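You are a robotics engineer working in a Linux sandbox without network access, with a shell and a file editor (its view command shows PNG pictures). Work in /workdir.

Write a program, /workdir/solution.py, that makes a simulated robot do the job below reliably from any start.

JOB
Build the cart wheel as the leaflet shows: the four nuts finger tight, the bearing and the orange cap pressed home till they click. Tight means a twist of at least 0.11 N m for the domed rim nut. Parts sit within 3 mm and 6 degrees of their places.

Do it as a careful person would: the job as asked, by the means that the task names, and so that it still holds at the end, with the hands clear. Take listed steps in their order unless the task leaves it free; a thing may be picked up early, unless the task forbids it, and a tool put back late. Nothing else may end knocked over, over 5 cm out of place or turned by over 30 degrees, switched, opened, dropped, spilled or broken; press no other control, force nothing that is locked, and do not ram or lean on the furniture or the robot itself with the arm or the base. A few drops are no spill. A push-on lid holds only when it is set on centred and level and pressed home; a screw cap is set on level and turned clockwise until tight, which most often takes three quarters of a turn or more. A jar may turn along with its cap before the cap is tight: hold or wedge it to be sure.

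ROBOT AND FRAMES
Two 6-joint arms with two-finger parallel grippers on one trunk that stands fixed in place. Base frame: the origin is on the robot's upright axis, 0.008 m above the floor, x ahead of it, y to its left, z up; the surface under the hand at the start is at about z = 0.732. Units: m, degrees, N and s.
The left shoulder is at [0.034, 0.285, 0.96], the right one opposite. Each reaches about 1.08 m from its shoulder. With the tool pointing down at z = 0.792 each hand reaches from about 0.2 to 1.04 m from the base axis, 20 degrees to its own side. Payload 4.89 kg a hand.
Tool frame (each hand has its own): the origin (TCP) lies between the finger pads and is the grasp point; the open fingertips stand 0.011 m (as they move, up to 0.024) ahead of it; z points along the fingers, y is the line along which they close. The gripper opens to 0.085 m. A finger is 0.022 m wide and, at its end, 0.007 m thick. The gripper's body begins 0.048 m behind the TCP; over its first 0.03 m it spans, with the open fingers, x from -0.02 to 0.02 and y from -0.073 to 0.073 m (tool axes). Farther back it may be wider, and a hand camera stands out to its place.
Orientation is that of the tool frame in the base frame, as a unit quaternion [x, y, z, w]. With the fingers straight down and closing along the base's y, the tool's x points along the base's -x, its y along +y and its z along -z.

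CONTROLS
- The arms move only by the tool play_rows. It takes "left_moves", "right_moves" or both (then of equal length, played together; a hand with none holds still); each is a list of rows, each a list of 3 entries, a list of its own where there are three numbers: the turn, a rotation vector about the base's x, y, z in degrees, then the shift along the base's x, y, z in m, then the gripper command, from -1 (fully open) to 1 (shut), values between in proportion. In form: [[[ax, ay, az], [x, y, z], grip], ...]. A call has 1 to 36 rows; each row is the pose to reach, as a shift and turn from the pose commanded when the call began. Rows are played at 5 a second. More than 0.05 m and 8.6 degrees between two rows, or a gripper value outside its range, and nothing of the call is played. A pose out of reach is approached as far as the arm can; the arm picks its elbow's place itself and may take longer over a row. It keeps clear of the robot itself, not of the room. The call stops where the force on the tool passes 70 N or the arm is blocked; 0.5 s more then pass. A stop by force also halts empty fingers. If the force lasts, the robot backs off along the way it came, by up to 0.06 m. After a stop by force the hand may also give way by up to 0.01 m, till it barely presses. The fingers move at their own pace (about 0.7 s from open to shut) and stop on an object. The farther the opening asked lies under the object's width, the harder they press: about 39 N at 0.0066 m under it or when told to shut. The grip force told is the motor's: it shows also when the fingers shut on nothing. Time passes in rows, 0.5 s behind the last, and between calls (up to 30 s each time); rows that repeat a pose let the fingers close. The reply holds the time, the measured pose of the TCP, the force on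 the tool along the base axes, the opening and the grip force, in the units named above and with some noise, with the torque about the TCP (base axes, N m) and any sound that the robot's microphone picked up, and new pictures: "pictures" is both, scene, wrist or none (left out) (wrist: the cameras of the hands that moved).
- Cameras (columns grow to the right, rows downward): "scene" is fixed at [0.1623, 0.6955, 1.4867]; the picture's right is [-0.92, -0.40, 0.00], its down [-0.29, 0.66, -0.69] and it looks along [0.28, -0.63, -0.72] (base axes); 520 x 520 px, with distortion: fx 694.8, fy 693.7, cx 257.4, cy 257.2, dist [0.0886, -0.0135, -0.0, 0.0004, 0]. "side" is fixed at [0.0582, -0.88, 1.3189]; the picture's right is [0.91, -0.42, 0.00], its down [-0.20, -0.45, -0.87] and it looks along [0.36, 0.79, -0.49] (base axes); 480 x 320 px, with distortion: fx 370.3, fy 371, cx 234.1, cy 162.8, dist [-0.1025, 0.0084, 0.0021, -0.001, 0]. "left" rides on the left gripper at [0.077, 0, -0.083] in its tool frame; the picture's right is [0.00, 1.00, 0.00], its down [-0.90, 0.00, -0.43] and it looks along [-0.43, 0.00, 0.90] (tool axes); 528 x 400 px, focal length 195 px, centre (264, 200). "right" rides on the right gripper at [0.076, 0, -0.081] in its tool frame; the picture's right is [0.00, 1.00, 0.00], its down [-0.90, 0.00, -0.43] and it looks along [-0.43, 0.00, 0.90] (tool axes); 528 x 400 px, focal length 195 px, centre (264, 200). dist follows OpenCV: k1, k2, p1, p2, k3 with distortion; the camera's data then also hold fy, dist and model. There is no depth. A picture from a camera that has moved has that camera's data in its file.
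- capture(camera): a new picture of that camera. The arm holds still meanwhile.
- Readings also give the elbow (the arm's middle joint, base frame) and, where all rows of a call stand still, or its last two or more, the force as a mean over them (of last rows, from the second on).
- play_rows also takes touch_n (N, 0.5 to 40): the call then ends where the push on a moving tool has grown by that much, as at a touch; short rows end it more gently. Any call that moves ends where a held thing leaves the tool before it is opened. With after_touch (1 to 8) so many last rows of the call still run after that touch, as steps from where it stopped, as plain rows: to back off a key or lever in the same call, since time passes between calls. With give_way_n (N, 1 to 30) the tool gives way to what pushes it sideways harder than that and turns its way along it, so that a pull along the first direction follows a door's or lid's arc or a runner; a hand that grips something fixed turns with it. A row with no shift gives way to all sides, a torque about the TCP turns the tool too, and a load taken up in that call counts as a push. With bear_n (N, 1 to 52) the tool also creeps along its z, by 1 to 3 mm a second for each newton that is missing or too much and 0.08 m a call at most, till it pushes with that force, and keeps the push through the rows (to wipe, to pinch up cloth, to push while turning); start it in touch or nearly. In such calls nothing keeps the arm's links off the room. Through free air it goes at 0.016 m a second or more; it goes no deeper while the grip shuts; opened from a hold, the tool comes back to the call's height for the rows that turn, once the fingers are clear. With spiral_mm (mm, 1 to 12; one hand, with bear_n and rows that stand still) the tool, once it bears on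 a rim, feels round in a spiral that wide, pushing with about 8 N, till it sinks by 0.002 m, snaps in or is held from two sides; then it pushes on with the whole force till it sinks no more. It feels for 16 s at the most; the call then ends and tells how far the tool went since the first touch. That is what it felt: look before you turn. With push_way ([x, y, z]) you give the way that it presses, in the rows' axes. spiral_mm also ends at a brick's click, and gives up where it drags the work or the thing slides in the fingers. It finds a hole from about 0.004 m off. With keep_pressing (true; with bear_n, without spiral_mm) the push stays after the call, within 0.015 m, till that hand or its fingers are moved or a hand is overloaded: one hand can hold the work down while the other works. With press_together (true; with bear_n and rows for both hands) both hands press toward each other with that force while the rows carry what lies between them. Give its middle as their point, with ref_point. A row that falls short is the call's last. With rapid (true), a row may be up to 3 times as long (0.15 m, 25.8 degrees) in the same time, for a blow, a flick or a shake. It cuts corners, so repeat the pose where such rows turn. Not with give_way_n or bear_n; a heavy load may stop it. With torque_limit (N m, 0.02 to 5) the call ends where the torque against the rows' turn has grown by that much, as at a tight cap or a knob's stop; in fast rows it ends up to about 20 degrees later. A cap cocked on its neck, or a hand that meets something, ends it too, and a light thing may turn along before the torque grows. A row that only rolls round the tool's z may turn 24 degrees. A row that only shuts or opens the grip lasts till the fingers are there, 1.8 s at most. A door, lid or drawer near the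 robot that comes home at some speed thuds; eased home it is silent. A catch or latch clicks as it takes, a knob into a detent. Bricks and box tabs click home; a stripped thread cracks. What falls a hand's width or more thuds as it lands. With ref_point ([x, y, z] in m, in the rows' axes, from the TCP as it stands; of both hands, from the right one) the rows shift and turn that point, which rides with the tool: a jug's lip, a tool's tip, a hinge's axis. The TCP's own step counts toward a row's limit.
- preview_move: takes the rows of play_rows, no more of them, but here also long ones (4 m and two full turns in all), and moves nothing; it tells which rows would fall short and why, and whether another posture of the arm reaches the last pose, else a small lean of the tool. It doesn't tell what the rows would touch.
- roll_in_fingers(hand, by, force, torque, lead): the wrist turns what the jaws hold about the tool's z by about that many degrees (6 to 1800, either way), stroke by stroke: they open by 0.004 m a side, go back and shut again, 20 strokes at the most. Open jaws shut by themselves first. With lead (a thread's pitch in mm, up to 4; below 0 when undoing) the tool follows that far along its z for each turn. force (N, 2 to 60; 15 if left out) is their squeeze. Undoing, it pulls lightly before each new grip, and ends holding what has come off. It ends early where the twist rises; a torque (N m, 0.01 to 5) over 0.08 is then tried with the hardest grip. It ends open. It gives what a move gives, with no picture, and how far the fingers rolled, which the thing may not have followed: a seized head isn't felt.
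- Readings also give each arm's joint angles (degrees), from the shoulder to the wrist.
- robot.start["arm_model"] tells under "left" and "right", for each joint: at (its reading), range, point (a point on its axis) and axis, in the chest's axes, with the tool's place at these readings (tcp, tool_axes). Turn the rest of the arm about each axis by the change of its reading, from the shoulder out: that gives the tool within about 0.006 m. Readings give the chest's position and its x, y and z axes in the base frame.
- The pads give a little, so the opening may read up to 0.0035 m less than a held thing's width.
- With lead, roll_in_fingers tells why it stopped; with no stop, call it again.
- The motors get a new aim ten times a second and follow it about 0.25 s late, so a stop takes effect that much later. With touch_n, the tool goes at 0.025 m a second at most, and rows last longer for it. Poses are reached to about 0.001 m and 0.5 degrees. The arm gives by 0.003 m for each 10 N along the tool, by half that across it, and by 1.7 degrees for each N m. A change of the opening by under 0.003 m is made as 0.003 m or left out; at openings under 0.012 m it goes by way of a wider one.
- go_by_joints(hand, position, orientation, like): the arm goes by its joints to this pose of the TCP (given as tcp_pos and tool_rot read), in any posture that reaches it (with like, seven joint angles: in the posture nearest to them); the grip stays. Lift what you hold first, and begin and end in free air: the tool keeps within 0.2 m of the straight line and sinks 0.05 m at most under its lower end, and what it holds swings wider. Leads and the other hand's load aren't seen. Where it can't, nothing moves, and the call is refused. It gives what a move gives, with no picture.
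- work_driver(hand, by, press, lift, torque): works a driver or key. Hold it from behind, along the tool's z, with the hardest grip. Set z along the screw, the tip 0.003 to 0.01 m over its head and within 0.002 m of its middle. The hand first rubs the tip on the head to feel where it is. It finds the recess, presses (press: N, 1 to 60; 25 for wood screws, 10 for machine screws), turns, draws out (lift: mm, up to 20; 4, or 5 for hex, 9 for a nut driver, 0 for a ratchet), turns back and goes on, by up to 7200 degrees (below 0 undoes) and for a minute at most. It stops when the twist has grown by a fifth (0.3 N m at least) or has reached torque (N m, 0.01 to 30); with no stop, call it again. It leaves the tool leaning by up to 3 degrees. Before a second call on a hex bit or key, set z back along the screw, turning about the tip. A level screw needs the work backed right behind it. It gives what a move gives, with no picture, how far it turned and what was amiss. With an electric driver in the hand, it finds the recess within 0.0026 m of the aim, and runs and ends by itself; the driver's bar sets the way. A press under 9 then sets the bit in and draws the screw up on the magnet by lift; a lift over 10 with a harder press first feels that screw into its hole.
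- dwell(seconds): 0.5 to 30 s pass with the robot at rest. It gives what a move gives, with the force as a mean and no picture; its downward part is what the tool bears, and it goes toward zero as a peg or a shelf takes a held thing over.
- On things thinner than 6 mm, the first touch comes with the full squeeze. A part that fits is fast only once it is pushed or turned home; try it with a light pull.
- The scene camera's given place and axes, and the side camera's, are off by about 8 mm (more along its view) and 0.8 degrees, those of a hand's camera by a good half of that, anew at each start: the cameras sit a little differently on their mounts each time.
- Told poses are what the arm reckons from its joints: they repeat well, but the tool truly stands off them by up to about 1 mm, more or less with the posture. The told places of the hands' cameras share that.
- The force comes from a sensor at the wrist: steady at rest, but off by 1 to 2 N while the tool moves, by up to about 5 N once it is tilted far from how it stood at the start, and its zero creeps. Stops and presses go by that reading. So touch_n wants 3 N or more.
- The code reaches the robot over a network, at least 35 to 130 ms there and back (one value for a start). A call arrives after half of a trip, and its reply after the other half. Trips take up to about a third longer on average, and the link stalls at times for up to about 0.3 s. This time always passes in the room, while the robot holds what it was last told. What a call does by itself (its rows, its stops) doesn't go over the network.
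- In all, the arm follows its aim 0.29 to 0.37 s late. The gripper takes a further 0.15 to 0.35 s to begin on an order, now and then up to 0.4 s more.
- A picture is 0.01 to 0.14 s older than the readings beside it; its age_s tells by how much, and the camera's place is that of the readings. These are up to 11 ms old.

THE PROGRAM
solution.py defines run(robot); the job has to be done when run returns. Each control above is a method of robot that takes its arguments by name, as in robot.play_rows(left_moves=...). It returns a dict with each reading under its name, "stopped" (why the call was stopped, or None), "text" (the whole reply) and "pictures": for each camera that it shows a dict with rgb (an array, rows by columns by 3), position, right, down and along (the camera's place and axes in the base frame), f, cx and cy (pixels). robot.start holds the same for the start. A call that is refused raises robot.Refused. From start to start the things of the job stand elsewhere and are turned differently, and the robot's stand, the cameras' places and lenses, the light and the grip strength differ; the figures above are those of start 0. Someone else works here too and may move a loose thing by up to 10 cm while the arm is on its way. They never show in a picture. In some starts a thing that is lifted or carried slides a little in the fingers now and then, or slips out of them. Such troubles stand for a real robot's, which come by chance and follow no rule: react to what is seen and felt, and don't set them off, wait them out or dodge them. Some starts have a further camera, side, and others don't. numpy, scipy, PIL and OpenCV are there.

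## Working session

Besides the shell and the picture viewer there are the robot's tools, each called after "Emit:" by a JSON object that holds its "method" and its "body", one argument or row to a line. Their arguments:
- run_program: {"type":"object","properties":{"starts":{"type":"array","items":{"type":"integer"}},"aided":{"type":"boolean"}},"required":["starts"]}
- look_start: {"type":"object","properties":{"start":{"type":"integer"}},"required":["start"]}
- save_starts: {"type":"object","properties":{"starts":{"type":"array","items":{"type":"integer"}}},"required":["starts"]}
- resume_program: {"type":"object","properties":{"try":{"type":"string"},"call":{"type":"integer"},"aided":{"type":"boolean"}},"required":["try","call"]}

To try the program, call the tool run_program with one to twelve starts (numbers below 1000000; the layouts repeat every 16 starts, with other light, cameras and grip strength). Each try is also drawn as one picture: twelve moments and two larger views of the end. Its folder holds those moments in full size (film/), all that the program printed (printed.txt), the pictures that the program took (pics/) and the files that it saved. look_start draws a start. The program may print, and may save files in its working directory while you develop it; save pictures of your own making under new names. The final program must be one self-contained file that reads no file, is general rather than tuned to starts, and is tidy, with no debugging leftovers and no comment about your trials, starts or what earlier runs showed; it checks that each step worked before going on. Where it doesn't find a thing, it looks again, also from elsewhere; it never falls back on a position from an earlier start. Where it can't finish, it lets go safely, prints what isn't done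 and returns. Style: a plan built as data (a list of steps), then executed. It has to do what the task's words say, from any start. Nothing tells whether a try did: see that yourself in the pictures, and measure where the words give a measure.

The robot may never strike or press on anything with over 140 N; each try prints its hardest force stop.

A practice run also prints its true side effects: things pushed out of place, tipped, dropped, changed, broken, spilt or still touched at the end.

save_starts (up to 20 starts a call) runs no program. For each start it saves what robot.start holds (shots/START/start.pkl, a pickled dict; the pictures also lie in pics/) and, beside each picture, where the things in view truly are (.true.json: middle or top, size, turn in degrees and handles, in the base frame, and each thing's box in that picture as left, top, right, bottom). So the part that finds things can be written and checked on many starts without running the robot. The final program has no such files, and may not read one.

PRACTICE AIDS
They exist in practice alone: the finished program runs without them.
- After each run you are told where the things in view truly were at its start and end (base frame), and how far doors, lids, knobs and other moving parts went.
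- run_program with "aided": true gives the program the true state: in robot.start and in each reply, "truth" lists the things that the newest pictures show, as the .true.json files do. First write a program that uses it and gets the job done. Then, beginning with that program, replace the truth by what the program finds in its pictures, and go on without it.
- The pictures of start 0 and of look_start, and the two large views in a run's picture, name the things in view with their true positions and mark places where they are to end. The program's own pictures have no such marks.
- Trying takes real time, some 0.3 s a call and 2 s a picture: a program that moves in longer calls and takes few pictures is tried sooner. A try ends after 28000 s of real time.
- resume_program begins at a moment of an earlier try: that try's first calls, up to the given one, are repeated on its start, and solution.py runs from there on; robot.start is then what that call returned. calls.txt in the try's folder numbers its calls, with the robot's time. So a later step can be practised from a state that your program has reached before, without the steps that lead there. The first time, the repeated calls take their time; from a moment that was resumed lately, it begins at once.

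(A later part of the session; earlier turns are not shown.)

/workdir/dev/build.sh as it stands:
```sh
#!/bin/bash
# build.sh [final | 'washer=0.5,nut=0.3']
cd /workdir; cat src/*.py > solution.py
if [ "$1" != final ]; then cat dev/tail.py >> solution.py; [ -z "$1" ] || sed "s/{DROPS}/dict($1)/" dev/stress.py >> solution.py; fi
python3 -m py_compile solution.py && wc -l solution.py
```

Emit:
{"method": "run_program", "body": {
  "starts": [165,173,171],
  "aided": true
}}

```text
start 165: the program ran to its end; ended at 965 s after 543 calls; force stops 0; side effects: none; picture: runs/054_start165/film.png
truly, at the start (base frame, m): flat-free tyre middle [0.453, 0.375, 0.773], turned 133.0 degrees; rim face plate middle [0.503, -0.206, 0.754], turned -72.0 degrees; bearing spacer tube middle [0.33, -0.264, 0.768], turned -105.0 degrees; rim washer middle [0.327, 0.151, 0.757], turned -92.0 degrees; rim washer middle [0.325, 0.089, 0.757], turned -92.0 degrees; rim washer middle [0.322, 0.027, 0.757], turned -92.0 degrees; rim washer middle [0.32, -0.035, 0.757], turned -92.0 degrees; wheel bearing middle [0.564, -0.386, 0.753], turned 156.0 degrees; hub dust cap middle [0.468, -0.458, 0.741], turned -4.0 degrees; domed rim nut middle [0.372, -0.108, 0.753], turned 156.0 degrees; domed rim nut middle [0.383, -0.431, 0.741], turned -46.0 degrees; domed rim nut middle [0.279, 0.121, 0.741], turned -170.0 degrees; domed rim nut middle [0.33, -0.203, 0.753], turned -107.0 degrees; cart wheel leaflet middle [0.799, -0.021, 0.868], turned -108.0 degrees; wheel rim middle [0.451, 0.041, 0.785], turned -92.0 degrees; cart wheel kit board middle [0.451, 0.041, 0.751], turned -92.0 degrees
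truly, at the end (base frame, m): flat-free tyre middle [0.451, 0.041, 0.776], turned 43.0 degrees; rim face plate middle [0.462, 0.311, 0.754], turned -76.0 degrees; bearing spacer tube middle [0.33, -0.264, 0.768], turned -105.0 degrees; rim washer middle [0.327, 0.151, 0.757], turned -92.0 degrees; rim washer middle [0.328, 0.152, 0.759], turned -115.0 degrees; rim washer middle [0.32, -0.035, 0.759], turned -115.0 degrees; rim washer middle [0.32, -0.034, 0.757], turned -92.0 degrees; wheel bearing middle [0.564, -0.386, 0.753], turned 156.0 degrees; hub dust cap middle [0.468, -0.458, 0.741], turned -4.0 degrees; domed rim nut middle [0.372, -0.108, 0.753], turned 156.0 degrees; domed rim nut middle [0.383, -0.431, 0.741], turned -46.0 degrees; domed rim nut middle [0.279, 0.121, 0.741], turned -170.0 degrees; domed rim nut middle [0.33, -0.203, 0.753], turned -107.0 degrees; wheel rim middle [0.451, 0.041, 0.785], turned -92.0 degrees; cart wheel kit board middle [0.451, 0.041, 0.751], turned -92.0 degrees
The wheel is built.

start 173: the program ran to its end; ended at 959 s after 552 calls; force stops 0; side effects: none; picture: runs/054_start173/film.png
truly, at the start (base frame, m): flat-free tyre middle [0.51, 0.383, 0.784], turned 122.0 degrees; rim face plate middle [0.694, -0.138, 0.765], turned 99.0 degrees; bearing spacer tube middle [0.473, -0.247, 0.779], turned 159.0 degrees; rim washer middle [0.455, 0.174, 0.768], turned -83.0 degrees; rim washer middle [0.462, 0.113, 0.768], turned -83.0 degrees; rim washer middle [0.469, 0.051, 0.768], turned -83.0 degrees; rim washer middle [0.476, -0.01, 0.768], turned -83.0 degrees; wheel bearing middle [0.78, -0.304, 0.764], turned -9.0 degrees; hub dust cap middle [0.681, -0.407, 0.752], turned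 -40.0 degrees; domed rim nut middle [0.466, -0.288, 0.752], turned 139.0 degrees; domed rim nut middle [0.595, -0.406, 0.752], turned -53.0 degrees; domed rim nut middle [0.495, -0.067, 0.764], turned -64.0 degrees; domed rim nut middle [0.548, -0.249, 0.764], turned -102.0 degrees; wheel rim middle [0.594, 0.085, 0.796], turned -83.0 degrees; cart wheel kit board middle [0.594, 0.085, 0.762], turned -83.0 degrees
truly, at the end (base frame, m): flat-free tyre middle [0.594, 0.085, 0.787], turned 31.0 degrees; rim face plate middle [0.655, -0.18, 0.765], turned 99.0 degrees; bearing spacer tube middle [0.473, -0.247, 0.779], turned 159.0 degrees; rim washer middle [0.455, 0.174, 0.768], turned -83.0 degrees; rim washer middle [0.455, 0.175, 0.77], turned -106.0 degrees; rim washer middle [0.476, -0.01, 0.77], turned -107.0 degrees; wheel bearing middle [0.78, -0.304, 0.764], turned -9.0 degrees; hub dust cap middle [0.681, -0.407, 0.752], turned -40.0 degrees; domed rim nut middle [0.466, -0.288, 0.752], turned 139.0 degrees; domed rim nut middle [0.595, -0.406, 0.752], turned -53.0 degrees; domed rim nut middle [0.495, -0.067, 0.764], turned -64.0 degrees; domed rim nut middle [0.548, -0.249, 0.764], turned -102.0 degrees; folded work t-shirt middle [0.702, -0.189, 0.55], turned -82.0 degrees; wheel rim middle [0.594, 0.085, 0.796], turned -83.0 degrees; cart wheel kit board middle [0.594, 0.085, 0.762], turned -83.0 degrees; folded work t-shirt middle [0.706, -0.182, 0.531], turned -85.0 degrees
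The wheel is built.

start 171: the program ran to its end; ended at 1062 s after 583 calls; force stops 0; side effects: none; picture: runs/054_start171/film.png
truly, at the start (base frame, m): flat-free tyre middle [0.395, 0.258, 0.78], turned -1.0 degrees; rim face plate middle [0.553, -0.278, 0.761], turned -64.0 degrees; bearing spacer tube middle [0.342, -0.391, 0.775], turned -157.0 degrees; rim washer middle [0.33, 0.052, 0.764], turned -84.0 degrees; rim washer middle [0.336, -0.01, 0.764], turned -84.0 degrees; rim washer middle [0.342, -0.071, 0.764], turned -84.0 degrees; rim washer middle [0.348, -0.133, 0.764], turned -84.0 degrees; wheel bearing middle [0.653, -0.494, 0.748], turned -131.0 degrees; hub dust cap middle [0.496, -0.493, 0.748], turned -82.0 degrees; domed rim nut middle [0.393, -0.178, 0.76], turned 173.0 degrees; domed rim nut middle [0.596, -0.432, 0.76], turned -176.0 degrees; domed rim nut middle [0.338, -0.172, 0.76], turned 28.0 degrees; domed rim nut middle [0.419, -0.341, 0.76], turned -69.0 degrees; wheel rim middle [0.468, -0.04, 0.792], turned -84.0 degrees; cart wheel kit board middle [0.468, -0.04, 0.758], turned -84.0 degrees; cart wheel leaflet middle [0.802, -0.042, 0.874], turned -72.0 degrees
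truly, at the end (base frame, m): flat-free tyre middle [0.467, -0.04, 0.783], turned -77.0 degrees; rim face plate middle [0.441, 0.229, 0.761], turned -65.0 degrees; bearing spacer tube middle [0.342, -0.391, 0.775], turned -157.0 degrees; rim washer middle [0.33, 0.052, 0.764], turned -84.0 degrees; rim washer middle [0.329, 0.052, 0.766], turned -107.0 degrees; rim washer middle [0.348, -0.133, 0.766], turned -62.0 degrees; wheel bearing middle [0.653, -0.494, 0.748], turned -131.0 degrees; hub dust cap middle [0.496, -0.493, 0.748], turned -82.0 degrees; domed rim nut middle [0.396, -0.228, 0.76], turned 175.0 degrees; domed rim nut middle [0.596, -0.432, 0.76], turned -176.0 degrees; domed rim nut middle [0.338, -0.172, 0.76], turned 28.0 degrees; domed rim nut middle [0.419, -0.341, 0.76], turned -69.0 degrees; wheel rim middle [0.468, -0.04, 0.792], turned -84.0 degrees; cart wheel kit board middle [0.468, -0.04, 0.758], turned -84.0 degrees; link spacer middle [0.414, 0.218, 0.394], turned -84.0 degrees; link spacer middle [0.408, 0.276, 0.394], turned -84.0 degrees
The wheel is built.
```

```bash
cd /workdir && tail runs/054*/exp.txt
```

```text
==> runs/054_start165/exp.txt <==
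........................

==> runs/054_start171/exp.txt <==
........................

==> runs/054_start173/exp.txt <==
[168 the face plate slipped o].......................
```

```bash
cd /workdir && dev/build.sh final && ls runs/053_start177/film | tr '\n' ' ' && python3 -c "
import cv2
im=cv2.imread('runs/053_start177/film.png'); print(im.shape); h=im.shape[0]; cv2.imwrite('dev/p_film.png',cv2.resize(im,None,fx=0.6,fy=0.6,interpolation=cv2.INTER_AREA))"
```

```text
1649 solution.py
00_0s.png 01_39s.png 02_89s.png 03_126s.png 04_200s.png 05_278s.png 06_427s.png 07_588s.png 08_725s.png 09_850s.png 10_1048s.png 11_1214s.png (1000, 1280, 3)
```

View /workdir/dev/p_film.png

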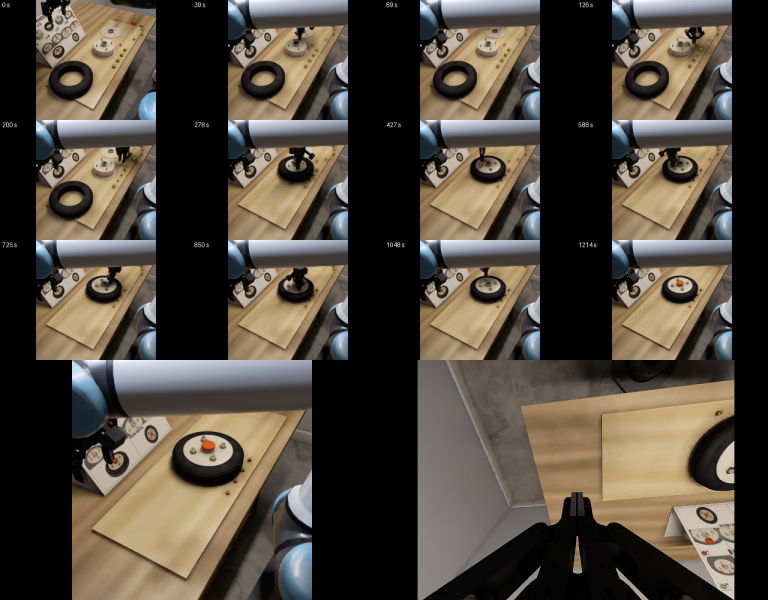

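```bash
cd /workdir && dev/build.sh final && grep -c "truth\|open(\|_LOG\|pickle" solution.py; tail -22 solution.py
```

```text
1649 solution.py
0


def carry_out(job, action, *arguments):
    """Try a step till it works; tells whether it did."""
    for job.setbacks in range(TRIES):
        try:
            job.recover()
            action(job, *arguments)
            return True
        except Trouble as trouble:
            print(trouble)
    return False


def run(robot):
    job = Job(robot)
    for index, (_, *step) in enumerate(PLAN):
        if not carry_out(job, *step):
            job.give_up()
            print("Not done:", "; ".join(name for name, *_ in PLAN[index:]))
            return
    print("The wheel is built.")
```

Emit:
{"method": "run_program", "body": {
  "starts": [3008,3009,3010,3011,3012,3013,3014,3015,3016,3017,3018,3019]
}}

```text
start 3008: the program ran to its end; ended at 1138 s after 592 calls; force stops 0; side effects: none; picture: runs/055_start3008/film.png
truly, at the start (base frame, m): flat-free tyre middle [0.442, 0.24, 0.784], turned 180.0 degrees; rim face plate middle [0.493, -0.259, 0.764], turned -68.0 degrees; bearing spacer tube middle [0.558, -0.4, 0.779], turned -3.0 degrees; rim washer middle [0.292, 0.085, 0.767], turned -88.0 degrees; rim washer middle [0.294, 0.023, 0.767], turned -88.0 degrees; rim washer middle [0.296, -0.039, 0.767], turned -88.0 degrees; rim washer middle [0.298, -0.101, 0.767], turned -88.0 degrees; wheel bearing middle [0.565, -0.452, 0.758], turned -81.0 degrees; hub dust cap middle [0.384, -0.435, 0.764], turned 38.0 degrees; domed rim nut middle [0.253, -0.152, 0.752], turned -94.0 degrees; domed rim nut middle [0.301, -0.39, 0.764], turned 109.0 degrees; domed rim nut middle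 [0.327, -0.178, 0.764], turned 1.0 degrees; domed rim nut middle [0.34, -0.358, 0.764], turned -19.0 degrees; wheel rim middle [0.423, -0.016, 0.795], turned -88.0 degrees; cart wheel leaflet middle [0.771, -0.018, 0.878], turned -94.0 degrees; cart wheel kit board middle [0.423, -0.016, 0.761], turned -88.0 degrees
truly, at the end (base frame, m): flat-free tyre middle [0.423, -0.016, 0.787], turned 105.0 degrees; rim face plate middle [0.424, -0.015, 0.82], turned -89.0 degrees; bearing spacer tube middle [0.423, -0.016, 0.801], turned 33.0 degrees; rim washer middle [0.386, -0.055, 0.817], turned -164.0 degrees; rim washer middle [0.384, 0.021, 0.817], turned -95.0 degrees; rim washer middle [0.46, 0.023, 0.817], turned -98.0 degrees; rim washer middle [0.462, -0.052, 0.817], turned -164.0 degrees; hub dust cap middle [0.423, -0.016, 0.834], turned 74.0 degrees; domed rim nut middle [0.386, -0.055, 0.827], turned -47.0 degrees; domed rim nut middle [0.462, -0.053, 0.827], turned -8.0 degrees; domed rim nut middle [0.46, 0.024, 0.827], turned -10.0 degrees; domed rim nut middle [0.384, 0.021, 0.827], turned 6.0 degrees
The wheel is built.

start 3009: the program ran to its end; ended at 1225 s after 651 calls; force stops 0; side effects: none; picture: runs/055_start3009/film.png
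truly, at the start (base frame, m): flat-free tyre middle [0.527, 0.362, 0.78], turned 14.0 degrees; rim face plate middle [0.603, -0.207, 0.761], turned -64.0 degrees; bearing spacer tube middle [0.434, -0.446, 0.752], turned 8.0 degrees; rim washer middle [0.38, 0.122, 0.764], turned -84.0 degrees; rim washer middle [0.386, 0.061, 0.764], turned -84.0 degrees; rim washer middle [0.392, -0.001, 0.764], turned -84.0 degrees; rim washer middle [0.398, -0.063, 0.764], turned -84.0 degrees; wheel bearing middle [0.665, -0.395, 0.755], turned 7.0 degrees; hub dust cap middle [0.512, -0.458, 0.748], turned 66.0 degrees; domed rim nut middle [0.377, -0.324, 0.748], turned 100.0 degrees; domed rim nut middle [0.401, -0.218, 0.76], turned 78.0 degrees; domed rim nut middle [0.453, -0.098, 0.76], turned -13.0 degrees; domed rim nut middle [0.41, -0.373, 0.76], turned 138.0 degrees; wheel rim middle [0.518, 0.03, 0.792], turned -84.0 degrees; cart wheel leaflet middle [0.825, 0.156, 0.874], turned -83.0 degrees; cart wheel kit board middle [0.518, 0.03, 0.758], turned -84.0 degrees
truly, at the end (base frame, m): flat-free tyre middle [0.517, 0.03, 0.783], turned -77.0 degrees; rim face plate middle [0.518, 0.03, 0.817], turned -85.0 degrees; bearing spacer tube middle [0.518, 0.031, 0.797], turned 28.0 degrees; rim washer middle [0.483, -0.01, 0.814], turned -26.0 degrees; rim washer middle [0.477, 0.066, 0.814], turned -94.0 degrees; rim washer middle [0.559, -0.004, 0.814], turned -161.0 degrees; wheel bearing middle [0.518, 0.03, 0.825], turned -11.0 degrees; hub dust cap middle [0.518, 0.03, 0.831], turned 95.0 degrees; domed rim nut middle [0.476, 0.065, 0.823], turned 3.0 degrees; domed rim nut middle [0.483, -0.011, 0.823], turned -4.0 degrees; domed rim nut middle [0.559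, -0.004, 0.823], turned -5.0 degrees
The wheel is built.

start 3010: the program ran to its end; ended at 1137 s after 622 calls; force stops 0; side effects: none; picture: runs/055_start3010/film.png
truly, at the start (base frame, m): flat-free tyre middle [0.452, 0.233, 0.777], turned 84.0 degrees; rim face plate middle [0.604, -0.318, 0.758], turned -69.0 degrees; bearing spacer tube middle [0.578, -0.518, 0.76], turned -68.0 degrees; rim washer middle [0.406, 0.028, 0.761], turned -89.0 degrees; rim washer middle [0.407, -0.034, 0.761], turned -89.0 degrees; rim washer middle [0.409, -0.096, 0.761], turned -89.0 degrees; rim washer middle [0.41, -0.158, 0.761], turned -89.0 degrees; wheel bearing middle [0.673, -0.562, 0.746], turned 57.0 degrees; hub dust cap middle [0.432, -0.404, 0.757], turned 1.0 degrees; domed rim nut middle [0.411, -0.216, 0.758], turned 147.0 degrees; domed rim nut middle [0.44, -0.485, 0.758], turned -9.0 degrees; domed rim nut middle [0.414, -0.261, 0.758], turned -142.0 degrees; domed rim nut middle [0.39, -0.474, 0.758], turned 96.0 degrees; wheel rim middle [0.536, -0.074, 0.789], turned -89.0 degrees; cart wheel kit board middle [0.536, -0.074, 0.755], turned -89.0 degrees; cart wheel leaflet middle [0.867, 0.062, 0.872], turned -100.0 degrees
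truly, at the end (base frame, m): flat-free tyre middle [0.536, -0.074, 0.78], turned 9.0 degrees; rim face plate middle [0.537, -0.074, 0.814], turned -92.0 degrees; bearing spacer tube middle [0.536, -0.074, 0.794], turned -53.0 degrees; rim washer middle [0.496, -0.11, 0.811], turned -30.0 degrees; rim washer middle [0.5, -0.034, 0.811], turned -98.0 degrees; rim washer middle [0.576, -0.037, 0.811], turned -96.0 degrees; rim washer middle [0.573, -0.114, 0.811], turned -165.0 degrees; wheel bearing middle [0.536, -0.074, 0.823], turned 26.0 degrees; hub dust cap middle [0.536, -0.074, 0.828], turned 17.0 degrees; domed rim nut middle [0.576, -0.037, 0.821], turned -62.0 degrees; domed rim nut middle [0.5, -0.034, 0.821], turned -7.0 degrees; domed rim nut middle [0.497, -0.111, 0.821], turned -11.0 degrees; domed rim nut middle [0.573, -0.114, 0.821], turned -16.0 degrees
the spacer tube slipped out of the fingers
The wheel is built.

start 3011: the program ran to its end; ended at 1196 s after 624 calls; force stops 0; side effects: none; picture: runs/055_start3011/film.png
truly, at the start (base frame, m): flat-free tyre middle [0.718, 0.361, 0.771], turned -125.0 degrees; rim face plate middle [0.843, -0.206, 0.751], turned -64.0 degrees; bearing spacer tube middle [0.896, -0.357, 0.766], turned 171.0 degrees; rim washer middle [0.619, 0.123, 0.754], turned -84.0 degrees; rim washer middle [0.625, 0.062, 0.754], turned -84.0 degrees; rim washer middle [0.632, 0.0, 0.754], turned -84.0 degrees; rim washer middle [0.638, -0.062, 0.754], turned -84.0 degrees; wheel bearing middle [0.926, -0.442, 0.739], turned -141.0 degrees; hub dust cap middle [0.719, -0.486, 0.738], turned 11.0 degrees; domed rim nut middle [0.589, -0.112, 0.739], turned -145.0 degrees; domed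 rim nut middle [0.859, -0.438, 0.739], turned -41.0 degrees; domed rim nut middle [0.699, -0.089, 0.751], turned -173.0 degrees; domed rim nut middle [0.674, -0.368, 0.751], turned -83.0 degrees; wheel rim middle [0.757, 0.031, 0.782], turned -84.0 degrees; cart wheel kit board middle [0.757, 0.031, 0.748], turned -84.0 degrees
truly, at the end (base frame, m): flat-free tyre middle [0.757, 0.034, 0.774], turned 146.0 degrees; rim face plate middle [0.757, 0.034, 0.807], turned -82.0 degrees; bearing spacer tube middle [0.758, 0.034, 0.788], turned -156.0 degrees; rim washer middle [0.714, 0.066, 0.804], turned -79.0 degrees; rim washer middle [0.725, -0.009, 0.804], turned -75.0 degrees; rim washer middle [0.801, 0.001, 0.804], turned 156.0 degrees; hub dust cap middle [0.757, 0.034, 0.821], turned 26.0 degrees; domed rim nut middle [0.725, -0.009, 0.814], turned 109.0 degrees; domed rim nut middle [0.8, 0.001, 0.814], turned 32.0 degrees; domed rim nut middle [0.79, 0.077, 0.814], turned -9.0 degrees; domed rim nut middle [0.714, 0.066, 0.814], turned -5.0 degrees
The wheel is built.

start 3012: the program ran to its end; ended at 1264 s after 706 calls; force stops 0; side effects: none; picture: runs/055_start3012/film.png
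truly, at the start (base frame, m): flat-free tyre middle [0.553, 0.12, 0.783], turned 71.0 degrees; rim face plate middle [0.5, -0.388, 0.764], turned -77.0 degrees; bearing spacer tube middle [0.519, -0.607, 0.755], turned -4.0 degrees; rim washer middle [0.354, -0.018, 0.767], turned -97.0 degrees; rim washer middle [0.346, -0.079, 0.767], turned -97.0 degrees; rim washer middle [0.339, -0.141, 0.767], turned -97.0 degrees; rim washer middle [0.331, -0.202, 0.767], turned -97.0 degrees; wheel bearing middle [0.394, -0.568, 0.758], turned 93.0 degrees; hub dust cap middle [0.266, -0.49, 0.763], turned -130.0 degrees; domed rim nut middle [0.308, -0.261, 0.763], turned 87.0 degrees; domed rim nut middle [0.506, -0.536, 0.763], turned 126.0 degrees; domed rim nut middle [0.358, -0.247, 0.763], turned 100.0 degrees; domed rim nut middle [0.346, -0.415, 0.763], turned -137.0 degrees; wheel rim middle [0.468, -0.137, 0.795], turned -97.0 degrees; cart wheel kit board middle [0.468, -0.137, 0.761], turned -97.0 degrees; cart wheel leaflet middle [0.792, -0.233, 0.878], turned -101.0 degrees
truly, at the end (base frame, m): flat-free tyre middle [0.468, -0.137, 0.786], turned -5.0 degrees; rim face plate middle [0.469, -0.138, 0.82], turned -98.0 degrees; bearing spacer tube middle [0.468, -0.138, 0.8], turned -47.0 degrees; rim washer middle [0.425, -0.17, 0.817], turned -38.0 degrees; rim washer middle [0.435, -0.095, 0.817], turned -106.0 degrees; rim washer middle [0.511, -0.105, 0.817], turned -106.0 degrees; rim washer middle [0.502, -0.18, 0.817], turned -157.0 degrees; wheel bearing middle [0.468, -0.138, 0.829], turned 120.0 degrees; hub dust cap middle [0.468, -0.138, 0.834], turned -116.0 degrees; domed rim nut middle [0.511, -0.104, 0.826], turned -17.0 degrees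; domed rim nut middle [0.501, -0.18, 0.826], turned -21.0 degrees; domed rim nut middle [0.435, -0.095, 0.826], turned -8.0 degrees; domed rim nut middle [0.426, -0.171, 0.826], turned -14.0 degrees
the right hand fell short of its aim
The wheel is built.

start 3013: the program ran to its end; ended at 1180 s after 602 calls; force stops 0; side effects: none; picture: runs/055_start3013/film.png
truly, at the start (base frame, m): flat-free tyre middle [0.453, 0.375, 0.771], turned 133.0 degrees; rim face plate middle [0.503, -0.206, 0.752], turned -72.0 degrees; bearing spacer tube middle [0.33, -0.264, 0.766], turned -105.0 degrees; rim washer middle [0.327, 0.151, 0.755], turned -92.0 degrees; rim washer middle [0.325, 0.089, 0.755], turned -92.0 degrees; rim washer middle [0.322, 0.027, 0.755], turned -92.0 degrees; rim washer middle [0.32, -0.035, 0.755], turned -92.0 degrees; wheel bearing middle [0.564, -0.386, 0.752], turned 156.0 degrees; hub dust cap middle [0.468, -0.458, 0.739], turned -4.0 degrees; domed rim nut middle [0.372, -0.108, 0.752], turned 156.0 degrees; domed rim nut middle [0.383, -0.431, 0.74], turned -46.0 degrees; domed rim nut middle [0.279, 0.121, 0.74], turned -170.0 degrees; domed rim nut middle [0.33, -0.203, 0.752], turned -107.0 degrees; wheel rim middle [0.451, 0.041, 0.783], turned -92.0 degrees; cart wheel leaflet middle [0.799, -0.021, 0.866], turned -108.0 degrees; cart wheel kit board middle [0.451, 0.041, 0.749], turned -92.0 degrees
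truly, at the end (base frame, m): flat-free tyre middle [0.452, 0.041, 0.774], turned 43.0 degrees; rim face plate middle [0.452, 0.041, 0.808], turned -92.0 degrees; bearing spacer tube middle [0.451, 0.041, 0.788], turned -70.0 degrees; rim washer middle [0.415, 0.081, 0.805], turned -63.0 degrees; rim washer middle [0.491, 0.078, 0.805], turned -175.0 degrees; rim washer middle [0.413, 0.005, 0.805], turned -85.0 degrees; rim washer middle [0.489, 0.002, 0.805], turned -153.0 degrees; wheel bearing middle [0.452, 0.041, 0.817], turned 168.0 degrees; hub dust cap middle [0.452, 0.041, 0.822], turned -48.0 degrees; domed rim nut middle [0.488, 0.002, 0.815], turned 0.0 degrees; domed rim nut middle [0.412, 0.004, 0.815], turned 10.0 degrees; domed rim nut middle [0.415, 0.081, 0.815], turned -23.0 degrees
The wheel is built.

start 3014: the program ran to its end; ended at 1230 s after 632 calls; force stops 0; side effects: none; picture: runs/055_start3014/film.png
truly, at the start (base frame, m): flat-free tyre middle [0.535, 0.349, 0.785], turned 33.0 degrees; rim face plate middle [0.542, -0.257, 0.766], turned -99.0 degrees; bearing spacer tube middle [0.351, -0.239, 0.78], turned 88.0 degrees; rim washer middle [0.378, 0.158, 0.769], turned -96.0 degrees; rim washer middle [0.372, 0.096, 0.769], turned -96.0 degrees; rim washer middle [0.365, 0.034, 0.769], turned -96.0 degrees; rim washer middle [0.359, -0.027, 0.769], turned -96.0 degrees; wheel bearing middle [0.402, -0.457, 0.754], turned -162.0 degrees; hub dust cap middle [0.543, -0.399, 0.763], turned -112.0 degrees; domed rim nut middle [0.33, 0.136, 0.754], turned -158.0 degrees; domed rim nut middle [0.369, -0.278, 0.766], turned 39.0 degrees; domed rim nut middle [0.298, -0.167, 0.754], turned -178.0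 degrees; domed rim nut middle [0.33, -0.307, 0.766], turned -147.0 degrees; wheel rim middle [0.495, 0.04, 0.797], turned -96.0 degrees; cart wheel leaflet middle [0.8, -0.094, 0.88], turned -88.0 degrees; cart wheel kit board middle [0.495, 0.04, 0.763], turned -96.0 degrees
truly, at the end (base frame, m): flat-free tyre middle [0.496, 0.04, 0.788], turned -72.0 degrees; rim face plate middle [0.496, 0.04, 0.822], turned -96.0 degrees; bearing spacer tube middle [0.496, 0.04, 0.802], turned 111.0 degrees; rim washer middle [0.461, 0.081, 0.819], turned -66.0 degrees; rim washer middle [0.537, 0.074, 0.819], turned -178.0 degrees; rim washer middle [0.454, 0.005, 0.819], turned -88.0 degrees; rim washer middle [0.53, -0.002, 0.819], turned -155.0 degrees; wheel bearing middle [0.496, 0.04, 0.831], turned 165.0 degrees; hub dust cap middle [0.496, 0.04, 0.836], turned -128.0 degrees; domed rim nut middle [0.537, 0.074, 0.829], turned 65.0 degrees; domed rim nut middle [0.461, 0.082, 0.829], turned -7.0 degrees; domed rim nut middle [0.454, 0.006, 0.829], turned 11.0 degrees; domed rim nut middle [0.53, -0.002, 0.829], turned -29.0 degrees
The wheel is built.

start 3015: the program ran to its end; ended at 1159 s after 601 calls; force stops 0; side effects: none; picture: runs/055_start3015/film.png
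truly, at the start (base frame, m): flat-free tyre middle [0.625, 0.294, 0.784], turned -84.0 degrees; rim face plate middle [0.649, -0.245, 0.765], turned 5.0 degrees; bearing spacer tube middle [0.681, -0.401, 0.779], turned -54.0 degrees; rim washer middle [0.442, 0.118, 0.768], turned -91.0 degrees; rim washer middle [0.442, 0.056, 0.768], turned -91.0 degrees; rim washer middle [0.441, -0.006, 0.768], turned -91.0 degrees; rim washer middle [0.44, -0.068, 0.768], turned -91.0 degrees; wheel bearing middle [0.412, -0.4, 0.764], turned 178.0 degrees; hub dust cap middle [0.464, -0.325, 0.764], turned -19.0 degrees; domed rim nut middle [0.472, -0.182, 0.764], turned -173.0 degrees; domed rim nut middle [0.442, -0.495, 0.752], turned 32.0 degrees; domed rim nut middle [0.393, -0.187, 0.752], turned -106.0 degrees; domed rim nut middle [0.641, -0.376, 0.764], turned -150.0 degrees; wheel rim middle [0.569, 0.012, 0.796], turned -91.0 degrees; cart wheel kit board middle [0.569, 0.012, 0.762], turned -91.0 degrees
truly, at the end (base frame, m): flat-free tyre middle [0.569, 0.012, 0.787], turned -164.0 degrees; rim face plate middle [0.57, 0.012, 0.821], turned 0.0 degrees; bearing spacer tube middle [0.569, 0.011, 0.801], turned -87.0 degrees; rim washer middle [0.531, -0.025, 0.818], turned -30.0 degrees; rim washer middle [0.531, 0.051, 0.818], turned -97.0 degrees; rim washer middle [0.608, 0.05, 0.818], turned -97.0 degrees; rim washer middle [0.608, -0.027, 0.818], turned -150.0 degrees; wheel bearing middle [0.57, 0.012, 0.83], turned 172.0 degrees; hub dust cap middle [0.57, 0.012, 0.835], turned -20.0 degrees; domed rim nut middle [0.608, 0.05, 0.827], turned -1.0 degrees; domed rim nut middle [0.607, -0.027, 0.827], turned -10.0 degrees; domed rim nut middle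 [0.531, -0.026, 0.827], turned 18.0 degrees; domed rim nut middle [0.532, 0.05, 0.827], turned -12.0 degrees
The wheel is built.

start 3016: the program ran to its end; ended at 1129 s after 621 calls; force stops 0; side effects: none; picture: runs/055_start3016/film.png
truly, at the start (base frame, m): flat-free tyre middle [0.435, 0.259, 0.774], turned -167.0 degrees; rim face plate middle [0.582, -0.255, 0.755], turned -68.0 degrees; bearing spacer tube middle [0.508, -0.394, 0.769], turned -76.0 degrees; rim washer middle [0.377, 0.087, 0.758], turned -88.0 degrees; rim washer middle [0.379, 0.025, 0.758], turned -88.0 degrees; rim washer middle [0.382, -0.037, 0.758], turned -88.0 degrees; rim washer middle [0.385, -0.099, 0.758], turned -88.0 degrees; wheel bearing middle [0.57, -0.477, 0.742], turned -158.0 degrees; hub dust cap middle [0.364, -0.312, 0.754], turned -38.0 degrees; domed rim nut middle [0.325, -0.116, 0.742], turned -118.0 degrees; domed rim nut middle [0.374, -0.371, 0.754], turned 46.0 degrees; domed rim nut middle [0.514, -0.12, 0.754], turned -136.0 degrees; domed rim nut middle [0.421, -0.462, 0.742], turned -87.0 degrees; wheel rim middle [0.509, -0.012, 0.786], turned -88.0 degrees; cart wheel kit board middle [0.509, -0.012, 0.752], turned -88.0 degrees
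truly, at the end (base frame, m): flat-free tyre middle [0.509, -0.013, 0.777], turned 117.0 degrees; rim face plate middle [0.509, -0.013, 0.811], turned -87.0 degrees; bearing spacer tube middle [0.509, -0.013, 0.791], turned -66.0 degrees; rim washer middle [0.472, -0.052, 0.808], turned -27.0 degrees; rim washer middle [0.469, 0.023, 0.808], turned -95.0 degrees; rim washer middle [0.546, 0.027, 0.808], turned -95.0 degrees; rim washer middle [0.549, -0.049, 0.808], turned -148.0 degrees; wheel bearing middle [0.509, -0.013, 0.819], turned -129.0 degrees; hub dust cap middle [0.509, -0.013, 0.824], turned -37.0 degrees; domed rim nut middle [0.472, -0.053, 0.817], turned 178.0 degrees; domed rim nut middle [0.469, 0.023, 0.817], turned 4.0 degrees; domed rim nut middle [0.545, 0.027, 0.817], turned 1.0 degrees; domed rim nut middle [0.549, -0.049, 0.817], turned 172.0 degrees
The wheel is built.

start 3017: the program ran to its end; ended at 1122 s after 610 calls; force stops 0; side effects: none; picture: runs/055_start3017/film.png
truly, at the start (base frame, m): flat-free tyre middle [0.463, 0.343, 0.781], turned -66.0 degrees; rim face plate middle [0.599, -0.233, 0.762], turned -66.0 degrees; bearing spacer tube middle [0.689, -0.444, 0.764], turned 76.0 degrees; rim washer middle [0.385, 0.103, 0.765], turned -86.0 degrees; rim washer middle [0.389, 0.041, 0.765], turned -86.0 degrees; rim washer middle [0.393, -0.021, 0.765], turned -86.0 degrees; rim washer middle [0.398, -0.083, 0.765], turned -86.0 degrees; wheel bearing middle [0.599, -0.454, 0.749], turned -94.0 degrees; hub dust cap middle [0.391, -0.256, 0.761], turned 66.0 degrees; domed rim nut middle [0.446, -0.161, 0.761], turned -11.0 degrees; domed rim nut middle [0.449, -0.238, 0.761],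 turned 78.0 degrees; domed rim nut middle [0.457, -0.108, 0.761], turned -44.0 degrees; domed rim nut middle [0.528, -0.485, 0.749], turned -58.0 degrees; cart wheel leaflet middle [0.811, 0.112, 0.875], turned -88.0 degrees; wheel rim middle [0.52, 0.007, 0.793], turned -86.0 degrees; cart wheel kit board middle [0.52, 0.007, 0.759], turned -86.0 degrees
truly, at the end (base frame, m): flat-free tyre middle [0.519, 0.007, 0.784], turned -157.0 degrees; rim face plate middle [0.519, 0.007, 0.818], turned -87.0 degrees; bearing spacer tube middle [0.52, 0.007, 0.798], turned 93.0 degrees; rim washer middle [0.484, -0.033, 0.815], turned -26.0 degrees; rim washer middle [0.48, 0.043, 0.815], turned -95.0 degrees; rim washer middle [0.56, -0.029, 0.815], turned -162.0 degrees; wheel bearing middle [0.52, 0.007, 0.826], turned -45.0 degrees; hub dust cap middle [0.52, 0.007, 0.831], turned 67.0 degrees; domed rim nut middle [0.555, 0.047, 0.824], turned 2.0 degrees; domed rim nut middle [0.484, -0.034, 0.824], turned -8.0 degrees; domed rim nut middle [0.479, 0.043, 0.824], turned 2.0 degrees; domed rim nut middle [0.56, -0.029, 0.824], turned -5.0 degrees
The wheel is built.

start 3018: the program ran to its end; ended at 1249 s after 683 calls; force stops 0; side effects: none; picture: runs/055_start3018/film.png
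truly, at the start (base frame, m): flat-free tyre middle [0.516, 0.291, 0.777], turned -17.0 degrees; rim face plate middle [0.527, -0.276, 0.758], turned -72.0 degrees; bearing spacer tube middle [0.519, -0.44, 0.772], turned 36.0 degrees; rim washer middle [0.352, 0.081, 0.761], turned -92.0 degrees; rim washer middle [0.349, 0.019, 0.761], turned -92.0 degrees; rim washer middle [0.346, -0.043, 0.761], turned -92.0 degrees; rim washer middle [0.344, -0.104, 0.761], turned -92.0 degrees; wheel bearing middle [0.317, -0.281, 0.757], turned -166.0 degrees; hub dust cap middle [0.652, -0.519, 0.745], turned 177.0 degrees; domed rim nut middle [0.366, -0.172, 0.757], turned 110.0 degrees; domed rim nut middle [0.303, -0.435, 0.757], turned 53.0 degrees; domed rim nut middle [0.323, -0.162, 0.757], turned -54.0 degrees; domed rim nut middle [0.319, -0.339, 0.757], turned 124.0 degrees; wheel rim middle [0.475, -0.029, 0.789], turned -92.0 degrees; cart wheel kit board middle [0.475, -0.029, 0.755], turned -92.0 degrees; cart wheel leaflet middle [0.823, -0.092, 0.871], turned -110.0 degrees
truly, at the end (base frame, m): flat-free tyre middle [0.475, -0.029, 0.78], turned -94.0 degrees; rim face plate middle [0.475, -0.029, 0.814], turned -93.0 degrees; bearing spacer tube middle [0.476, -0.03, 0.794], turned 49.0 degrees; rim washer middle [0.438, 0.01, 0.811], turned -77.0 degrees; rim washer middle [0.515, 0.007, 0.811], turned -175.0 degrees; rim washer middle [0.436, -0.067, 0.811], turned -100.0 degrees; rim washer middle [0.513, -0.069, 0.811], turned -152.0 degrees; wheel bearing middle [0.475, -0.029, 0.822], turned -165.0 degrees; hub dust cap middle [0.475, -0.029, 0.828], turned -152.0 degrees; domed rim nut middle [0.515, 0.008, 0.82], turned -1.0 degrees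; domed rim nut middle [0.512, -0.069, 0.82], turned -10.0 degrees; domed rim nut middle [0.436, -0.066, 0.82], turned -4.0 degrees; domed rim nut middle [0.438, 0.01, 0.82], turned 2.0 degrees
the right hand fell short of its aim
The wheel is built.

start 3019: the program ran to its end; ended at 1353 s after 677 calls; force stops 1, the hardest at 80 N; side effects: none; picture: runs/055_start3019/film.png
truly, at the start (base frame, m): flat-free tyre middle [0.395, 0.258, 0.776], turned -1.0 degrees; rim face plate middle [0.553, -0.278, 0.756], turned -64.0 degrees; bearing spacer tube middle [0.342, -0.391, 0.771], turned -157.0 degrees; rim washer middle [0.33, 0.052, 0.759], turned -84.0 degrees; rim washer middle [0.336, -0.01, 0.759], turned -84.0 degrees; rim washer middle [0.342, -0.071, 0.759], turned -84.0 degrees; rim washer middle [0.348, -0.133, 0.759], turned -84.0 degrees; wheel bearing middle [0.653, -0.494, 0.744], turned -131.0 degrees; hub dust cap middle [0.496, -0.493, 0.743], turned -82.0 degrees; domed rim nut middle [0.393, -0.178, 0.756], turned 173.0 degrees; domed rim nut middle [0.596, -0.432, 0.756], turned -176.0 degrees; domed rim nut middle [0.338, -0.172, 0.756], turned 28.0 degrees; domed rim nut middle [0.419, -0.341, 0.756], turned -69.0 degrees; wheel rim middle [0.468, -0.04, 0.787], turned -84.0 degrees; cart wheel kit board middle [0.468, -0.04, 0.753], turned -84.0 degrees; cart wheel leaflet middle [0.802, -0.042, 0.87], turned -72.0 degrees
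truly, at the end (base frame, m): flat-free tyre middle [0.468, -0.039, 0.779], turned -76.0 degrees; rim face plate middle [0.468, -0.039, 0.812], turned -84.0 degrees; bearing spacer tube middle [0.468, -0.04, 0.793], turned -152.0 degrees; rim washer middle [0.426, -0.005, 0.809], turned -70.0 degrees; rim washer middle [0.502, 0.003, 0.809], turned -11.0 degrees; rim washer middle [0.434, -0.081, 0.809], turned -47.0 degrees; rim washer middle [0.509, -0.073, 0.809], turned -160.0 degrees; wheel bearing middle [0.468, -0.039, 0.821], turned -115.0 degrees; hub dust cap middle [0.468, -0.039, 0.826], turned -98.0 degrees; domed rim nut middle [0.434, -0.081, 0.819], turned -64.0 degrees; domed rim nut middle [0.51, -0.073, 0.819], turned -6.0 degrees; domed rim nut middle [0.501, 0.003, 0.819], turned -34.0 degrees; domed rim nut middle [0.426, -0.005, 0.819], turned 3.0 degrees
the washer slipped out of the fingers
The wheel is built.
```

```bash
cd /workdir && ls runs | tail -15 && ls runs/055_start3009 runs/055_start3009/film && wc -l solution.py && grep -n -i -E "stop|short" runs/055_start3019/calls.txt | head -40
```

```text
054_start165
054_start171
054_start173
055_start3008
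055_start3009
055_start3010
055_start3011
055_start3012
055_start3013
055_start3014
055_start3015
055_start3016
055_start3017
055_start3018
055_start3019
runs/055_start3009:
calls.txt
film
film.png
pics
printed.txt
solution.py

runs/055_start3009/film:
00_0s.png
01_40s.png
02_92s.png
03_131s.png
04_207s.png
05_289s.png
06_446s.png
07_613s.png
08_756s.png
09_886s.png
10_1092s.png
11_1225s.png
1649 solution.py
```

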